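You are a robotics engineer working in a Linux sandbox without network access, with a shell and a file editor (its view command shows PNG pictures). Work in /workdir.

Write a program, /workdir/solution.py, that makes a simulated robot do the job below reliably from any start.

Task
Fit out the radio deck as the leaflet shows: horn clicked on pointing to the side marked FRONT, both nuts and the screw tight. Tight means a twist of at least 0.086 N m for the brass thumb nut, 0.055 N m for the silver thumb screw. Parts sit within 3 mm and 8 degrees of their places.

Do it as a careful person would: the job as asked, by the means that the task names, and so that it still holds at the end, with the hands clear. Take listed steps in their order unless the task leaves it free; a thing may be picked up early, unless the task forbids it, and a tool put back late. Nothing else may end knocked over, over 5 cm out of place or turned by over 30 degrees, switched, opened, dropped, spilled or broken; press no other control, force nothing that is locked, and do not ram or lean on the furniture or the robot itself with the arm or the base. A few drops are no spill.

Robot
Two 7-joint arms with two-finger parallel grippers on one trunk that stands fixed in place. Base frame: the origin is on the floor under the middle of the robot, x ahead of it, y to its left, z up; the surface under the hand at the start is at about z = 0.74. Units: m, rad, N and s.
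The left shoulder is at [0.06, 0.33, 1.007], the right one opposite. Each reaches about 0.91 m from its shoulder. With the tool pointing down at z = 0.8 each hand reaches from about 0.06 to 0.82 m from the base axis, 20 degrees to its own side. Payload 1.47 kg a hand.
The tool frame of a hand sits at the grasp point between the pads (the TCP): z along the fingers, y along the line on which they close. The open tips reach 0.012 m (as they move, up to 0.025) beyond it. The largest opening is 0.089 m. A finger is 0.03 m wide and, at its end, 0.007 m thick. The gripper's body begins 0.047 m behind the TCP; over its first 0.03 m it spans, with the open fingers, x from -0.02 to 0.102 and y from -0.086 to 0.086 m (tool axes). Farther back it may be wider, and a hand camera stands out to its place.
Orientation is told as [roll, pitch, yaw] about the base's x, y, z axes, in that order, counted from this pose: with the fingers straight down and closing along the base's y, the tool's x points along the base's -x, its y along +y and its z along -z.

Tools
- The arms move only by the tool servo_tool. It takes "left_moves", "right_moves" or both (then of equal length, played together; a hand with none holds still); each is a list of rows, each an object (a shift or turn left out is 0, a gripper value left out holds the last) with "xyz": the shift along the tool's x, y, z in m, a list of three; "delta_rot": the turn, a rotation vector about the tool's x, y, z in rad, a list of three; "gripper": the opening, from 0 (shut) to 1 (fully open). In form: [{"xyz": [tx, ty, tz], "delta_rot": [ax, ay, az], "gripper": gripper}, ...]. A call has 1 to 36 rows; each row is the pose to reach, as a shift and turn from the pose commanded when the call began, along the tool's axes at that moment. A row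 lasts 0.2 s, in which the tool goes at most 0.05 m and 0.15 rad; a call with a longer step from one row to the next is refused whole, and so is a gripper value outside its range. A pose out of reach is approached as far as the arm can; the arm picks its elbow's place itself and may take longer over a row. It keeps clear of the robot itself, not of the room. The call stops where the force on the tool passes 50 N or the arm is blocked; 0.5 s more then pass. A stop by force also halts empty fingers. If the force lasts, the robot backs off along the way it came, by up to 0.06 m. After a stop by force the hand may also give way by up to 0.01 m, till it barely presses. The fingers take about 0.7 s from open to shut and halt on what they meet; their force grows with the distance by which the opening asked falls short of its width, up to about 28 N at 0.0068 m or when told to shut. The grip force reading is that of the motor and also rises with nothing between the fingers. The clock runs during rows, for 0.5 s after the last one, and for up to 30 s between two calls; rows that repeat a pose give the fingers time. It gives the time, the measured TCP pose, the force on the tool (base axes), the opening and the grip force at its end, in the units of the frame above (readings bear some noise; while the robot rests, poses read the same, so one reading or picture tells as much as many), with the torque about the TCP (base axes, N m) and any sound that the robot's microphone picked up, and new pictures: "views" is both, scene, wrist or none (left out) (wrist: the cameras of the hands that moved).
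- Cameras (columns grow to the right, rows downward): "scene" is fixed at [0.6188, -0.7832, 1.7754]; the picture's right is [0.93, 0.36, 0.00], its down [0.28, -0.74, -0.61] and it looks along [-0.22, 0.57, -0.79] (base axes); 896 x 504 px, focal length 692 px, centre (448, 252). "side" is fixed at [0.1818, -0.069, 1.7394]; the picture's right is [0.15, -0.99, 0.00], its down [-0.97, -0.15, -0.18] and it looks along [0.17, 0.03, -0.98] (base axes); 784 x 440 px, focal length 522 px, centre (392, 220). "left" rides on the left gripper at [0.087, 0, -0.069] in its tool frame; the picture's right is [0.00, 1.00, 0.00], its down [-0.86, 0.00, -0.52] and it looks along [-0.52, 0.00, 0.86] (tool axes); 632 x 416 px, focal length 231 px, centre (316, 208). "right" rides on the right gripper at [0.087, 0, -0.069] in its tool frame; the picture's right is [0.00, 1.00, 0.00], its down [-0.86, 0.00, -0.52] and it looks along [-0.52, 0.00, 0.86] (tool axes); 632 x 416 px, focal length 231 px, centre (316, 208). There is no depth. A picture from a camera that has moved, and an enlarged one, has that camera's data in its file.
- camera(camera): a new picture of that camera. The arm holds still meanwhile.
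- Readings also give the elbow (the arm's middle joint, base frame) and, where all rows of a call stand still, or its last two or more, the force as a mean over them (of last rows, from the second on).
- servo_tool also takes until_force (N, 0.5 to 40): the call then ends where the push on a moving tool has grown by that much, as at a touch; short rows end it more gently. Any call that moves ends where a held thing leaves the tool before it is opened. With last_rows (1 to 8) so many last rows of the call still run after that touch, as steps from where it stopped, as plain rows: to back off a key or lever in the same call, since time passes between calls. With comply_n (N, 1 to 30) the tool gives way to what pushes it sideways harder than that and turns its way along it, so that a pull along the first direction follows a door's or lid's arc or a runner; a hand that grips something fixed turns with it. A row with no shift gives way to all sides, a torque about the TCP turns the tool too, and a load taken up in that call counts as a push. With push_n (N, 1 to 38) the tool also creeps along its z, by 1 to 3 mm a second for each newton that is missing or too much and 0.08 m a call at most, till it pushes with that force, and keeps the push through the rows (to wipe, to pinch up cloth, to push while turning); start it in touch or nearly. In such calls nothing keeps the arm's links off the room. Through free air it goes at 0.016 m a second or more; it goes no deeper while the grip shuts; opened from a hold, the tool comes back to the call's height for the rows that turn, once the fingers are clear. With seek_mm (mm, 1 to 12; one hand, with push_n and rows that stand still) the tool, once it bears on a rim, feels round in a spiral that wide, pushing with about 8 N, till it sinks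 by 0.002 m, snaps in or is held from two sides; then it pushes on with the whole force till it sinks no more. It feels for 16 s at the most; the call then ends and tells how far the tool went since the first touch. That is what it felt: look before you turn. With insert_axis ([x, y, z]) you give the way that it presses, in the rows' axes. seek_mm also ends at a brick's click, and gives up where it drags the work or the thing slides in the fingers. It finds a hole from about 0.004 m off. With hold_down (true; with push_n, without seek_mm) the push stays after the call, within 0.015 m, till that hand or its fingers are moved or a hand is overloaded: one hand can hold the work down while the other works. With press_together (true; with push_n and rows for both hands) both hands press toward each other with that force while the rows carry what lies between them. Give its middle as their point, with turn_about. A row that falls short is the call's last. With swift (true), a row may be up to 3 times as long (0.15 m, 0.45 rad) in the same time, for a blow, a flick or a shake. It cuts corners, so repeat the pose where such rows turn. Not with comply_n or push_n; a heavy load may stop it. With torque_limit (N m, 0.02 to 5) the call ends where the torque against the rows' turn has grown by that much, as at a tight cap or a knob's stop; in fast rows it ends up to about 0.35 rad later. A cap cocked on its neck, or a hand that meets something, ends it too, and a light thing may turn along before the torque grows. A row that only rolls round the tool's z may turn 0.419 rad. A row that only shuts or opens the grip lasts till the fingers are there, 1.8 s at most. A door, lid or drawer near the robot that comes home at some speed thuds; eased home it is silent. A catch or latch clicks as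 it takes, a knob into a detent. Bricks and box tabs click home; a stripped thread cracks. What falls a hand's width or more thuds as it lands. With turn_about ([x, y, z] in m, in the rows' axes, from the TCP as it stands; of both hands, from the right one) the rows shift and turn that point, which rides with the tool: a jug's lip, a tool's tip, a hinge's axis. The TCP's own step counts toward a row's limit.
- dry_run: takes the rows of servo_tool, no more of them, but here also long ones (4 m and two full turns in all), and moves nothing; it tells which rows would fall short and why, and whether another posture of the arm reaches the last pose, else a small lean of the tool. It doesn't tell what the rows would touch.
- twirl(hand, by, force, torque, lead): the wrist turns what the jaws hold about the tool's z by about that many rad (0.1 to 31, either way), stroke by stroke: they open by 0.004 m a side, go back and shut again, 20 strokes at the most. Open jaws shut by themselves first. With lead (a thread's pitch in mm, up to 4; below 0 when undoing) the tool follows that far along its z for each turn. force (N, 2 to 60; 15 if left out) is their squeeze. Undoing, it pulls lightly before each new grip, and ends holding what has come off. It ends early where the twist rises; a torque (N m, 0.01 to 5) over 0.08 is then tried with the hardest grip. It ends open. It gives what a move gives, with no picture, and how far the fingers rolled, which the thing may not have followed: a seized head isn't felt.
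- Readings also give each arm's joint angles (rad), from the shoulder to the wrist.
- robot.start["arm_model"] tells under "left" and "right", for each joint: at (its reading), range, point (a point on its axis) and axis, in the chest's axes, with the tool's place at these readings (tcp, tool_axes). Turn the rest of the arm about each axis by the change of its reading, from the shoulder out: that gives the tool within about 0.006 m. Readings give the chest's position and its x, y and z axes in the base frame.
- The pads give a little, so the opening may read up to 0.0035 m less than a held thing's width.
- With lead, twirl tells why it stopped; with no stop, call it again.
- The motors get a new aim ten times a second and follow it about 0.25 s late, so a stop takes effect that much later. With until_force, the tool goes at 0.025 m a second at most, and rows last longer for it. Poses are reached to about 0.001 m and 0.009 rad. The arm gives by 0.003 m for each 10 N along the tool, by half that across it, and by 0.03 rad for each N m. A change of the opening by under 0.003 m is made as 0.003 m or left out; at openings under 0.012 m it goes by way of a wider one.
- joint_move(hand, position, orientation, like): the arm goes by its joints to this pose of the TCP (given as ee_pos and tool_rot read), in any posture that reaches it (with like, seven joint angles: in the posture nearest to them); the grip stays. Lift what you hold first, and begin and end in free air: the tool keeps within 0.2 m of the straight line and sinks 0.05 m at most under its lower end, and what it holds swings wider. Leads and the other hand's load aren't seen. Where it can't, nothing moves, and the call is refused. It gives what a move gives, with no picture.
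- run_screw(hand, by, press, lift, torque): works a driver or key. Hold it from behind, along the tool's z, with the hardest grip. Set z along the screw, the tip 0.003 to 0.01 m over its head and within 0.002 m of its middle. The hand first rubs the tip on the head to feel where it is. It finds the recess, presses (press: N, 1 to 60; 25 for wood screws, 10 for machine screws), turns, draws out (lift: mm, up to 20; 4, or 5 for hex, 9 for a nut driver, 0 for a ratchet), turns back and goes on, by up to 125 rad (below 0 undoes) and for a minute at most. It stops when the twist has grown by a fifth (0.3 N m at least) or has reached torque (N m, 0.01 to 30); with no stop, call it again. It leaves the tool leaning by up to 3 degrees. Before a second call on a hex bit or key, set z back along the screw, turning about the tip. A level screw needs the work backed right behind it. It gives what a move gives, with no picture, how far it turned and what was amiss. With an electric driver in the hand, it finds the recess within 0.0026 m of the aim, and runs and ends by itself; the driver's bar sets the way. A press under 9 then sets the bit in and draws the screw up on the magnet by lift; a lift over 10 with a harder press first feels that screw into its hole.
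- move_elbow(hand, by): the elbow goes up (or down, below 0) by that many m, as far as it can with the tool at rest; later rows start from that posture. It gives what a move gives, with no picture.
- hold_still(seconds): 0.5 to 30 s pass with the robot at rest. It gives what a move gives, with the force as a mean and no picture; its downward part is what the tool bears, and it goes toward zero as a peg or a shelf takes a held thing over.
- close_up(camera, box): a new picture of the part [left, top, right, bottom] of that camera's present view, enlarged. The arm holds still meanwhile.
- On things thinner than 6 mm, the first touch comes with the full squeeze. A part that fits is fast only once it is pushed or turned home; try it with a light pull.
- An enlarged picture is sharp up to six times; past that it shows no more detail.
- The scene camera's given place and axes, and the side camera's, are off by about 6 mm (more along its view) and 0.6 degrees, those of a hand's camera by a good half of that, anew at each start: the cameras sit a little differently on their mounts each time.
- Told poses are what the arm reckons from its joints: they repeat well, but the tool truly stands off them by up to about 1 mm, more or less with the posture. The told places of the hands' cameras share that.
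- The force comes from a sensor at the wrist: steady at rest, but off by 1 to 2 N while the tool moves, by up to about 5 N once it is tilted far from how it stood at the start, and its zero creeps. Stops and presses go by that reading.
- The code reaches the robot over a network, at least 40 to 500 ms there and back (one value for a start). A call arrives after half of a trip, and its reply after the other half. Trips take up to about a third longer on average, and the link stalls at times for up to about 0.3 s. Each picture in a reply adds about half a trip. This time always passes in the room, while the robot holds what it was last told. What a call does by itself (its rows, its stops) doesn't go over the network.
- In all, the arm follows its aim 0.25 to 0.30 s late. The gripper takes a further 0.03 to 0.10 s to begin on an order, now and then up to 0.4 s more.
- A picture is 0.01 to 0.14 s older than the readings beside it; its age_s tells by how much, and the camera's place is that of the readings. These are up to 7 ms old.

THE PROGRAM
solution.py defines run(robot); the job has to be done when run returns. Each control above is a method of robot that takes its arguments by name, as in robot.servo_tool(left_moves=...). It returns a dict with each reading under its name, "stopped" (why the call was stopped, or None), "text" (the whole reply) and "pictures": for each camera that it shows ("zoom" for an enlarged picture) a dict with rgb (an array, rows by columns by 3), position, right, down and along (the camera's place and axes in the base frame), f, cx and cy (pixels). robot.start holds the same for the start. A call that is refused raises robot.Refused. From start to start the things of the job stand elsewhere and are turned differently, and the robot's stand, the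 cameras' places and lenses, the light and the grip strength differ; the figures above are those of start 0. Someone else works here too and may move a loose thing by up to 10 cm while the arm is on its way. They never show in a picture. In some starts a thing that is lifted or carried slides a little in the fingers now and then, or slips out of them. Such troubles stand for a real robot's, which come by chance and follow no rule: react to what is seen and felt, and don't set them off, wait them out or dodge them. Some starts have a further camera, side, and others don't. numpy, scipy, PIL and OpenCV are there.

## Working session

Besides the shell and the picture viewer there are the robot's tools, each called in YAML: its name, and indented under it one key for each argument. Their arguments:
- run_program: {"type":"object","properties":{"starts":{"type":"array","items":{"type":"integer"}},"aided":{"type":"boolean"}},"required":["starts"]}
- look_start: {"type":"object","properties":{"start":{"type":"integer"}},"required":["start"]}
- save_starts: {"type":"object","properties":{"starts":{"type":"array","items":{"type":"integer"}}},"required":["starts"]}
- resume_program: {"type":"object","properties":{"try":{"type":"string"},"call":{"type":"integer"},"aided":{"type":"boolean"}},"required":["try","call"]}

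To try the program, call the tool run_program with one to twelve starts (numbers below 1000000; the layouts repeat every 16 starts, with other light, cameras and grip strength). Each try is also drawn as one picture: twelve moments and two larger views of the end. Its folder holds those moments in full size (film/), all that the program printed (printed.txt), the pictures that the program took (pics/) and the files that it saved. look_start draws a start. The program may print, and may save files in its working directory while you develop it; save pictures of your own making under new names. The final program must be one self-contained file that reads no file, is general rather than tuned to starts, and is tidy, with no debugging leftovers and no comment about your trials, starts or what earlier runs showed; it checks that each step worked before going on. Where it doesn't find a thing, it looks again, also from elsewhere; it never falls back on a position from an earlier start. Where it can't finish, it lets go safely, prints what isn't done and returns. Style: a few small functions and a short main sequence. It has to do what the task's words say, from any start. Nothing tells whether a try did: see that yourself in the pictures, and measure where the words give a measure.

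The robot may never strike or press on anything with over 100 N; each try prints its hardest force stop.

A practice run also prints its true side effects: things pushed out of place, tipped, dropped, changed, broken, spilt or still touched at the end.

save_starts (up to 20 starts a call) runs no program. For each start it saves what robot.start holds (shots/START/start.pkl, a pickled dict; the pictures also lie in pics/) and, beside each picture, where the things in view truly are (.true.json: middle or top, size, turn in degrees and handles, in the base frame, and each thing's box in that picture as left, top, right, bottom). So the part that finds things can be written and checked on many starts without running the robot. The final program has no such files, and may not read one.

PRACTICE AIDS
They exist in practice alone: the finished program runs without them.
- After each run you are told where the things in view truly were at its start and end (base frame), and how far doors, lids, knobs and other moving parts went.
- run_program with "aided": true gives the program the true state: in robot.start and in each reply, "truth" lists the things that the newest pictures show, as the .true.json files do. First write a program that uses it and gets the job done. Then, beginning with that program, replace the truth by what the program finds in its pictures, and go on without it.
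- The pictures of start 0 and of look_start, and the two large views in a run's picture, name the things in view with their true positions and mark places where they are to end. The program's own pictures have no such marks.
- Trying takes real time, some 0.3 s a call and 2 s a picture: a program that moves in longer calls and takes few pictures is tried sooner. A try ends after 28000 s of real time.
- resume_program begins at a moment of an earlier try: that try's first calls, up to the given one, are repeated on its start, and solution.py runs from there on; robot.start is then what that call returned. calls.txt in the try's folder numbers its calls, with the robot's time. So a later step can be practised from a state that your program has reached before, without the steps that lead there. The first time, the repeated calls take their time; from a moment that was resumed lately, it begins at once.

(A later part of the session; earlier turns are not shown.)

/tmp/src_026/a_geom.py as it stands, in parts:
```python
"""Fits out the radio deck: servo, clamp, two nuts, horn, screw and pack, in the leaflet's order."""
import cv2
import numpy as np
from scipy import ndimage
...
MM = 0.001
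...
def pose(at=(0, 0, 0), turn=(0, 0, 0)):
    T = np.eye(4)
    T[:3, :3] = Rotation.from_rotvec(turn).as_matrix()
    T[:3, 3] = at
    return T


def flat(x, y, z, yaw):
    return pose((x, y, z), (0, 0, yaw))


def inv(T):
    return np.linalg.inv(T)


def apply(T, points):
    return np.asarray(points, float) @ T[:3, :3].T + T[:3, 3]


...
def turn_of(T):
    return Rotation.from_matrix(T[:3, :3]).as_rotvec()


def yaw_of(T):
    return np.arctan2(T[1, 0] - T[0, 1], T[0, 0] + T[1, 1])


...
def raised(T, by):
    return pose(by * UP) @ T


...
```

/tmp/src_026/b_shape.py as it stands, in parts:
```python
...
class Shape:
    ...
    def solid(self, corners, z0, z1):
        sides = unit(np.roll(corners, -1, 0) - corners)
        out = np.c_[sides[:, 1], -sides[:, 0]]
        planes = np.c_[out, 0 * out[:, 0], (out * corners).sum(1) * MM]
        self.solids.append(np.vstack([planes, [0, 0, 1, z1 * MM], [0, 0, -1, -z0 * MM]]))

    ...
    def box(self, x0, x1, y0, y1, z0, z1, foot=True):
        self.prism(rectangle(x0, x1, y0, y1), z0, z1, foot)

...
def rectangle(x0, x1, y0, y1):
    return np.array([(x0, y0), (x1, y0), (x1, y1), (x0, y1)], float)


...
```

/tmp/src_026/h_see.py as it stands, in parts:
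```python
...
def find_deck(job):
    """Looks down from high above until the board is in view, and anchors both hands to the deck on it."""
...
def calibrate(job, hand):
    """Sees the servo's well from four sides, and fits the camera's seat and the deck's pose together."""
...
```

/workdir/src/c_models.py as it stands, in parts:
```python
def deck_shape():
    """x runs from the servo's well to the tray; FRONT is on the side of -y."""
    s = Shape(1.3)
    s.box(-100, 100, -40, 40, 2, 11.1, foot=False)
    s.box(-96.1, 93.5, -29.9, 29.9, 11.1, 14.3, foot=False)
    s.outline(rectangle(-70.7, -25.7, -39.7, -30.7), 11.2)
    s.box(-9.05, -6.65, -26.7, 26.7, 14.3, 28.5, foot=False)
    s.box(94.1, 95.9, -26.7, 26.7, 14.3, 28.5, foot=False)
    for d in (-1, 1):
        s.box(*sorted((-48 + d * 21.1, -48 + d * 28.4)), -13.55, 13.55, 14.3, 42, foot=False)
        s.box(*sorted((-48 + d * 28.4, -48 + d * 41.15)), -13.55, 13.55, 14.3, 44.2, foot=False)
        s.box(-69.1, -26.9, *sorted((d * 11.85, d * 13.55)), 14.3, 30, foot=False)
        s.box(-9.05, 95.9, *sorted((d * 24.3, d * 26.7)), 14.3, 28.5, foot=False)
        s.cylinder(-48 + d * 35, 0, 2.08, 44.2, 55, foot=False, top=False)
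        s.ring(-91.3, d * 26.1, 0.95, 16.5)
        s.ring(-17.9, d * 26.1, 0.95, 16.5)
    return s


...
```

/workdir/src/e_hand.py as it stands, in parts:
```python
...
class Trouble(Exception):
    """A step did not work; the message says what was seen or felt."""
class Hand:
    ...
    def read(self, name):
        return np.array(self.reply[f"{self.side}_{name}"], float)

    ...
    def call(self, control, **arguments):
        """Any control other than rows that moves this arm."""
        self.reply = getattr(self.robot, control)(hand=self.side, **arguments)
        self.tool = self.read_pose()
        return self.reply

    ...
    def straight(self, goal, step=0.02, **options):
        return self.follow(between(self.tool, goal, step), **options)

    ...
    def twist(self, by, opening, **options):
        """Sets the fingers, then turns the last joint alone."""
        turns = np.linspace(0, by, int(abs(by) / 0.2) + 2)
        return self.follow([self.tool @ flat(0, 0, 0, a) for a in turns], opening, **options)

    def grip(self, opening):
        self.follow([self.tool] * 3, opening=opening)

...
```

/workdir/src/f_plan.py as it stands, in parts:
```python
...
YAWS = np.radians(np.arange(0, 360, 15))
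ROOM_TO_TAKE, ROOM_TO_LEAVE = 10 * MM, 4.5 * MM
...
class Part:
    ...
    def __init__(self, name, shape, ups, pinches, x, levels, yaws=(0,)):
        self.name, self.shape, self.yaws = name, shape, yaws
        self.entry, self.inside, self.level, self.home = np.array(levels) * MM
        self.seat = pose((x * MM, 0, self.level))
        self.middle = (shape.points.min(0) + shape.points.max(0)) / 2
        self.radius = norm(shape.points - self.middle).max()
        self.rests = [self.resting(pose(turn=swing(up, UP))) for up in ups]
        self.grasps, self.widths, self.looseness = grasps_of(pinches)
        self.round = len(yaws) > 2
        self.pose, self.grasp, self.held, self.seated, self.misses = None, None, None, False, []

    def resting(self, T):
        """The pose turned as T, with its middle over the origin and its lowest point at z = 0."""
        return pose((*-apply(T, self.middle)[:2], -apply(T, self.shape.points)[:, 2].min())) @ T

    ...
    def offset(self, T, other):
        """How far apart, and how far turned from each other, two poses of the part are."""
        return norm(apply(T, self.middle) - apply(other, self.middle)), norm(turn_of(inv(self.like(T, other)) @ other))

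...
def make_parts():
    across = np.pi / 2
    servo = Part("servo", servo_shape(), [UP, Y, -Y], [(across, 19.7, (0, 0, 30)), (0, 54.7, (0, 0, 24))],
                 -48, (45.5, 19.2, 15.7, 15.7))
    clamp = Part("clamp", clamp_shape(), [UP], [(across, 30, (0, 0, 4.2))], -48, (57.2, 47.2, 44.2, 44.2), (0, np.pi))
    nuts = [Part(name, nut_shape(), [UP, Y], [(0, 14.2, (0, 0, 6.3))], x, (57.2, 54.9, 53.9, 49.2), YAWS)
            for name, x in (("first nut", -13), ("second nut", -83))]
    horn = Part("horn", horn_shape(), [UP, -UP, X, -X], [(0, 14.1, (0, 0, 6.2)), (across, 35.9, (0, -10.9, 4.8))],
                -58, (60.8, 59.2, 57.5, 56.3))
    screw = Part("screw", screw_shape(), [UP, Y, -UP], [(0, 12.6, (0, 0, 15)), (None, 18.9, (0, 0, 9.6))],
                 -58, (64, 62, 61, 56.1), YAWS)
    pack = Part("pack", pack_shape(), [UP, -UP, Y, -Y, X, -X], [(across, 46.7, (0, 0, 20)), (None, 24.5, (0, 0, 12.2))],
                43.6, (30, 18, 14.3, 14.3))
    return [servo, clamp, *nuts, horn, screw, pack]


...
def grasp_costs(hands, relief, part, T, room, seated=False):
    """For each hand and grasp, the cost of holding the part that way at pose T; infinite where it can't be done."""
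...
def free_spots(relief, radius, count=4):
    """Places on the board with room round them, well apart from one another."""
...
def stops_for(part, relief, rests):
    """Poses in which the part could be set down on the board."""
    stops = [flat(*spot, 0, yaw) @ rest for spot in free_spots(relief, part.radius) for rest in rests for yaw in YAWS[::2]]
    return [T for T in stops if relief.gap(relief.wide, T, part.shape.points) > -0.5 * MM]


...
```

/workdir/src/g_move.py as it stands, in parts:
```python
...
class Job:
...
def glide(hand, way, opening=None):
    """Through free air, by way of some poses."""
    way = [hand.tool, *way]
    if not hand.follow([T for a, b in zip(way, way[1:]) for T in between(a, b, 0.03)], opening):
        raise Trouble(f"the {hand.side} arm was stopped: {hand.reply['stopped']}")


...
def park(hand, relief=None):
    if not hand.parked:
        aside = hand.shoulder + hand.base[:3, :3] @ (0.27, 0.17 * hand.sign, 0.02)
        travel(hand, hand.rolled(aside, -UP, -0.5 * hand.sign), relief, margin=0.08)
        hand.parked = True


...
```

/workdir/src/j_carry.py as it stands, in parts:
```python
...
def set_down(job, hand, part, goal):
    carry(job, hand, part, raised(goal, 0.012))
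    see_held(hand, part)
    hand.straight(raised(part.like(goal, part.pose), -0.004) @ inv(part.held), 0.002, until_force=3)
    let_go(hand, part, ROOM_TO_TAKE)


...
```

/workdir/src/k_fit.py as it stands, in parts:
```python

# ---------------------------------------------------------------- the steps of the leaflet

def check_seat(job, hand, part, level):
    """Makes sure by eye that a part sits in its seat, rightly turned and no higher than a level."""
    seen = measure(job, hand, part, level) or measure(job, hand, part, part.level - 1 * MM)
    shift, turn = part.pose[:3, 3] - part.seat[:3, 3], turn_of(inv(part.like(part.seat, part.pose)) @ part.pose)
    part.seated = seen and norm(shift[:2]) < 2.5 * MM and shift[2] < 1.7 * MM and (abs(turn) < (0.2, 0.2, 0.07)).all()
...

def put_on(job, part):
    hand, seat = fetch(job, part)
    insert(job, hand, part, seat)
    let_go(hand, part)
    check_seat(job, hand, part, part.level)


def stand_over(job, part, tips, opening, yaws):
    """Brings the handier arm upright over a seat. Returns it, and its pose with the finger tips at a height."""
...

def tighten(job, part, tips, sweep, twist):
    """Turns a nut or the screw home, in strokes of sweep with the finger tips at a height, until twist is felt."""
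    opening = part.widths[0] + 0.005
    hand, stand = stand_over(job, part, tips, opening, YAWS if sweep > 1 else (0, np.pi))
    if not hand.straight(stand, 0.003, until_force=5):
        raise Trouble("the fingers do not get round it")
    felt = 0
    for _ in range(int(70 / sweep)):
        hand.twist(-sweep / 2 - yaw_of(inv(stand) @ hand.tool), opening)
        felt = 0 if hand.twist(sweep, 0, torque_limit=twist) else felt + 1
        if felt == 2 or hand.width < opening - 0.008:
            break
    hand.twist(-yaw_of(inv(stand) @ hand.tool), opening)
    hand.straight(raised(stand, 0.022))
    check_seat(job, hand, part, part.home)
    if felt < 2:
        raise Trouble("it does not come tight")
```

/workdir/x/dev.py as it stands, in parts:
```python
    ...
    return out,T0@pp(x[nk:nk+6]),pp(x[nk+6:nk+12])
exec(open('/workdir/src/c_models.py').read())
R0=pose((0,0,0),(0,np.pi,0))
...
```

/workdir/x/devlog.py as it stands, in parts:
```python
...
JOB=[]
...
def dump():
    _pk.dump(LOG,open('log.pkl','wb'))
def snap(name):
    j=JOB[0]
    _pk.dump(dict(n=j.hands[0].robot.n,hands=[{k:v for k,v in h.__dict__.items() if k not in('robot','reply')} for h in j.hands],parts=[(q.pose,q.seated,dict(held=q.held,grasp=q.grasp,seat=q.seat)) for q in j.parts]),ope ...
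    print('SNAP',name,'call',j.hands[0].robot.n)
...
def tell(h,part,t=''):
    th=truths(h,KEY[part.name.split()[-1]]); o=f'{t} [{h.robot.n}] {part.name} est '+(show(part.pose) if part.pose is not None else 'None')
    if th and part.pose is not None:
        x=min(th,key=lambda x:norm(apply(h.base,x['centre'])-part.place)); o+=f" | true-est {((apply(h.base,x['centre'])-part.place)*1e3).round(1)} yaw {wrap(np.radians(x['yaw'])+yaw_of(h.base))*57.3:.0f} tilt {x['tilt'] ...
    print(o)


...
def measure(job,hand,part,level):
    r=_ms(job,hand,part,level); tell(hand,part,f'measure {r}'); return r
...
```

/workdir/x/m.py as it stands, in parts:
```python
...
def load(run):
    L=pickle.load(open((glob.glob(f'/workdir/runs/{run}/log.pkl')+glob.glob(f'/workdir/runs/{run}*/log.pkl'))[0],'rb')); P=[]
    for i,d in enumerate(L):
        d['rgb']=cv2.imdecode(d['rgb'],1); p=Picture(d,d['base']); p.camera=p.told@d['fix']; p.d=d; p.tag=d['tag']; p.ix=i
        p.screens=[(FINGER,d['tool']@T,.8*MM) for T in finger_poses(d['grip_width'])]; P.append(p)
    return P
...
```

```bash
cd /workdir; python - <<'EOF'
def sub(path, a, b):
    s=open(path).read(); assert a in s,(path,a); open(path,'w').write(s.replace(a,b,1))
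sub('src/c_models.py','''    s.box(-96.1, 93.5, -29.9, 29.9, 11.1, 14.3, foot=False)
''','''    s.box(-96.1, 94.1, -29.9, 29.9, 11.1, 14.2, foot=False)
''')
sub('src/c_models.py','''    s.box(-9.05, -6.65, -26.7, 26.7, 14.3, 28.5, foot=False)
    s.box(94.1, 95.9, -26.7, 26.7, 14.3, 28.5, foot=False)
''','''    s.box(-9.2, -6.8, -26.7, 26.7, 14.3, 28.5, foot=False)
    s.box(91.7, 94.1, -26.7, 26.7, 14.3, 28.5, foot=False)
    s.solid(rectangle(-6.8, 91.7, -24.3, 24.3), 14.3, 17.8)
''')
sub('src/c_models.py','s.box(-9.05, 95.9, *sorted','s.box(-9.2, 94.1, *sorted')
sub('src/f_plan.py','43.6, (30, 18, 14.3, 14.3))','42.4, (30.5, 20.5, 17.7, 17.7))')
s=open('src/k_fit.py').read()
a=s.index('def tighten')
s=s[:a]+'''def turn_home(hand, stand, opening, sweep, twist):
    """Turns what stands between the fingers, stroke by stroke, until it resists. Returns the twist that was felt."""
    felt = []
    for _ in range(int(60 / sweep)):
        hand.twist(-sweep / 2 - yaw_of(inv(stand) @ hand.tool), opening)
        idle = hand.read("ft_torque")[2]
        hand.twist(sweep, 0, torque_limit=1.25 * twist)
        felt.append(idle - hand.read("ft_torque")[2])
        if sum(np.greater(felt, 0.7 * twist)) == 2 or hand.width < opening - 0.008:
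            break
    return max(felt)


def tighten(job, part, tips, sweep, twist):
    """Turns a nut or the screw home with the finger tips at a height, and on until it bears well over twist."""
    opening = part.widths[0] + 0.005
    hand, stand = stand_over(job, part, tips, opening, YAWS if sweep > 1 else (0, np.pi))
    if not hand.straight(stand, 0.003, until_force=5):
        raise Trouble("the fingers do not get round it")
    felt, reached = turn_home(hand, stand, opening, sweep, twist), False
    for _ in range(3 if felt > 0.7 * twist else 0):
        hand.twist(-0.3 - yaw_of(inv(stand) @ hand.tool), opening)
        reached = "torque asked" in (hand.call("twirl", by=0.6, force=30, torque=twist + 0.035)["stopped"] or "")
        if reached:
            break
    hand.twist(-yaw_of(inv(stand) @ hand.tool), opening)
    glide(hand, [raised(stand, 0.022)])
    check_seat(job, hand, part, part.home)
    if not reached and felt < 1.15 * twist:
        raise Trouble("it does not come tight")


def put_aside(job, hand, part):
    """Sets a held part down on the board, to be taken afresh."""
    relief = job.relief(without=part)
    stops = stops_for(part, relief, part.rests)
    costs = [grasp_costs([hand], relief, part, T, ROOM_TO_TAKE)[0, part.grasp] + part.offset(T, part.pose)[1] for T in stops]
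    set_down(job, hand, part, stops[np.argmin(costs)] if np.isfinite(min(costs)) else
             pose(flat(*free_spots(relief, part.radius)[0], 0, 0)[:3, 3]) @ part.resting(pose(turn=turn_of(part.pose))))


def withdraw(job, part):
    """After a failed step: puts down what is still in the fingers, opens them and draws the hand up."""
    hand = job.hand
    if part.held is not None:
        hand.gripped = 0
        hand.grip(0)
        if hand.width > 2 * MM:
            return put_aside(job, hand, part)
        part.pose, part.held = None, None
    hand.grip(max(hand.width + 0.004, 0.018))
    hand.straight(raised(hand.tool, 0.03))


def fit(job, part, fasten=None, *settings):
    """Puts a part on and fastens it, with fresh tries after trouble."""
    for _ in range(6):
        try:
            if part.held is not None:
                withdraw(job, part)
            if not part.seated:
                put_on(job, part)
            if fasten:
                fasten(job, part, *settings)
            part.done = True
            return
        except (Trouble, job.hand.robot.Refused) as trouble:
            print(f"{part.name}: {trouble}")
            with suppress(Trouble):
                withdraw(job, part)
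    raise Trouble(f"the {part.name} could not be fitted")


def assemble(job):
    servo, clamp, first_nut, second_nut, horn, screw, pack = job.parts
    find_deck(job)
    for hand in job.hands:
        calibrate(job, hand)
    search(job, job.parts, job.hand.tool[:3, 3])
    fit(job, servo)
    fit(job, clamp)
    fit(job, first_nut, tighten, 0.0543, 2.6, NUT_TWIST)
    fit(job, second_nut, tighten, 0.0543, 0.72, NUT_TWIST)  # short strokes, for the servo's boss stands close by
    aim_at_spline(job, servo, horn)
    fit(job, horn, click_on)
    screw.seat[:2, 3] = horn.pose[:2, 3]
    fit(job, screw, tighten, 0.0655, 2.6, SCREW_TWIST)
    fit(job, pack)


def run(robot):
    job = Job(robot)
    try:
        assemble(job)
    except (Trouble, robot.Refused) as trouble:
        print(f"Stopped: {trouble}. Not done: {', '.join(part.name for part in job.parts if not part.done)}.")
    with suppress(Trouble, robot.Refused):
        park(job.hand, job.relief())
'''
s=s.replace('''def put_on(job, part):''','''def aim_at_spline(job, servo, horn):
    """The servo has play in its well; the horn goes where its spline has come to stand."""
    before = servo.pose
    if not measure(job, job.hand, servo, servo.home):
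        servo.pose = before
    horn.seat[:2, 3] = apply(servo.pose, (-0.01, 0, 0.044))[:2]


def put_on(job, part):''')
s=s.replace('''the steps of the leaflet

''','''the steps of the leaflet

NUT_TWIST, SCREW_TWIST = 0.086, 0.055


''')
open('src/k_fit.py','w').write(s)
sub('src/a_geom.py','import cv2\n','from contextlib import suppress\n\nimport cv2\n')
sub('src/f_plan.py','''self.pose, self.grasp, self.held, self.seated, self.misses = None, None, None, False, []''','''self.pose, self.grasp, self.held, self.misses = None, None, None, []
        self.seated, self.done = False, False''')
EOF
cat > x/full.py <<'EOF'
_run=run; _fit=fit
def fit(job,part,*a):
    snap('to_'+part.name.split()[0]); _fit(job,part,*a)
_sr=search
def search(job,parts,near):
    _sr(job,parts,near)
    for q in parts: tell(job.hand,q,'found')
def run(robot):
    import io,traceback
    t0=_time.time(); out=_sys.stdout; _sys.stdout=open('full.txt','w',buffering=1)
    try: _run(robot)
    except Exception: traceback.print_exc(file=_sys.stdout)
    finally:
        _sys.stdout.close(); _sys.stdout=out; dump()
        L=open('full.txt').read().split('\n'); names=tuple(q.name+':' for q in JOB[0].parts)+('Stopped','Traceback')
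        print('; '.join(l[:90] for l in L if l.startswith(names))[:700],'| done',sum(q.done for q in JOB[0].parts),'real %.0f'%(_time.time()-t0))
EOF
./mk.sh x/full.py; python x/t1.py 2>&1 | cut -c1-200
```

```text
0 servo:r0/0(0,7) clamp:l0/0(0,7) first:r0/0(0,5) secon:r0/0(0,5) horn:l0/0(0,3) screw:l0/0(0,5)>[ -0. -75.]>r45/45(-11,4)u pack:r0/0(0,7) 6.0s
1 servo:r0/0(0,7) clamp:l0/0(0,7) first:r0/0(0,5) secon:r0/0(0,5) horn:l0/0(0,3) screw:r0/0(0,7) pack:r0/0(0,7) 3.9s
2 servo:l15/15(0,7)d clamp:l0/0(0,7) first:l0/0(0,5) secon:l0/0(0,5) horn:l0/0(0,3) screw:r0/0(0,5)>[141.   0.]>l45/45(-9,3)u pack:r0/0(0,7) 5.6s
3 servo:r0/0(0,7) clamp:l0/0(0,7) first:r0/0(0,5) secon:r0/0(0,5) horn:l0/0(0,3) screw:l0/0(-9,5)>[ -0. -75.]>r45/45(-11,4)u pack:l0/0(0,7) 6.0s
4 servo:r15/15(-9,5)u>[-126.  -70.]>l0/0(0,7) clamp:l0/0(0,7) first:l0/0(0,5) secon:l0/0(0,5) horn:l15/15(9,3)u>[-219.  -21.]>l0/0(0,3) screw:r0/0(0,5)>[  0. -75.]>l45/45(-9,3)u pack:r15/15(0,5)d 10.5
5 servo:l0/0(0,7) clamp:l0/0(0,7) first:r0/0(0,5) secon:r0/0(0,5) horn:l0/0(0,3) screw:r0/0(0,5) pack:r15/15(0,5)d 4.2s
6 servo:r0/0(0,7) clamp:l0/0(0,7) first:r0/0(0,5) secon:r0/0(0,5) horn:r0/0(0,3) screw:r15/15(-9,3)d>[ -0. -75.]>r45/45(-11,4)u pack:l0/0(0,7) 6.4s
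7 servo:l0/0(0,7) clamp:r0/0(0,7) first:r0/0(0,5) secon:r0/0(0,5) horn:r0/0(0,3) screw:l0/0(0,5)>[ -0. -75.]>r45/45(-11,4)u pack:r15/15(0,3)d 6.5s
8 servo:r0/0(0,7) clamp:l0/0(0,7) first:r0/0(0,5) secon:r0/0(0,5) horn:l0/0(0,3) screw:l45/45(-9,3)u pack:l0/0(0,7) 3.7s
9 servo:l0/0(0,7) clamp:l0/0(0,7) first:l0/0(0,5) secon:l0/0(0,5) horn:l15/15(9,3)u>[-219.  -21.]>l0/0(0,3) screw:l15/15(0,5)u pack:r15/15(0,5)u 7.4s
10 servo:r0/0(0,7) clamp:l0/0(0,7) first:l0/0(0,5) secon:l0/0(0,5) horn:l0/0(0,3) screw:r0/0(9,5)>[ -0. -75.]>r45/45(-11,4)u pack:r0/0(0,7) 6.8s
11 servo:r0/0(0,7) clamp:l0/0(0,7) first:r0/0(0,5) secon:r0/0(0,5) horn:r0/0(0,3) screw:r45/45(-11,4)u pack:r0/0(0,5) 3.8s
12 servo:l0/0(0,7) clamp:l0/0(0,7) first:r0/0(0,5) secon:r0/0(0,5) horn:l0/0(0,3) screw:l0/0(0,5)>[  0. -75.]>r45/45(-11,4)u pack:r15/15(0,3)d 6.3s
13 servo:r0/0(0,7) clamp:l0/0(0,7) first:r0/0(0,5) secon:r0/0(0,5) horn:r0/0(0,3) screw:l0/0(0,5)>[ -0. -75.]>r45/45(-11,4)u pack:r0/0(0,5) 6.6s
14 servo:r0/0(0,7) clamp:l0/0(0,7) first:r0/0(0,5) secon:r0/0(0,5) horn:l0/0(0,3) screw:l0/0(9,5)>[-141.   -5.]>r45/45(-11,4)u pack:l0/0(0,7) 6.7s
15 servo:l0/0(0,7) clamp:l0/0(0,7) first:l0/0(0,3) secon:l0/0(0,5) horn:l0/0(0,3)>[-148.  -11.]>l0/0(0,3) screw:l0/0(0,5)>[ -0. -75.]>r45/45(-11,4)u pack:r0/0(0,7) 10.9s
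```

```bash
cd /workdir; ls runs/028_start0/pics | head -8; ls runs/027_start0/pics | wc -l; du -sh runs/027_start0 runs/014_start0 runs; df -h /workdir | tail -1; free -m; python - <<'EOF'
import pickle,cv2,numpy as np
L=pickle.load(open('/workdir/runs/028_start0/log.pkl','rb'))
print([d['call'] for d in L][:5])
EOF
```

```text
525_zoom.json
525_zoom.png
530_zoom.json
530_zoom.png
531_zoom.json
531_zoom.png
535_zoom.json
535_zoom.png
68
26M	runs/027_start0
64M	runs/014_start0
693M	runs
/dev/vda        252G  2.3G   79G   3% /
               total        used        free      shared  buff/cache   available
Mem:            3984         348        3539          13         318        3636
Swap:              0           0           0
[477, 478, 482, 483, 487]
```

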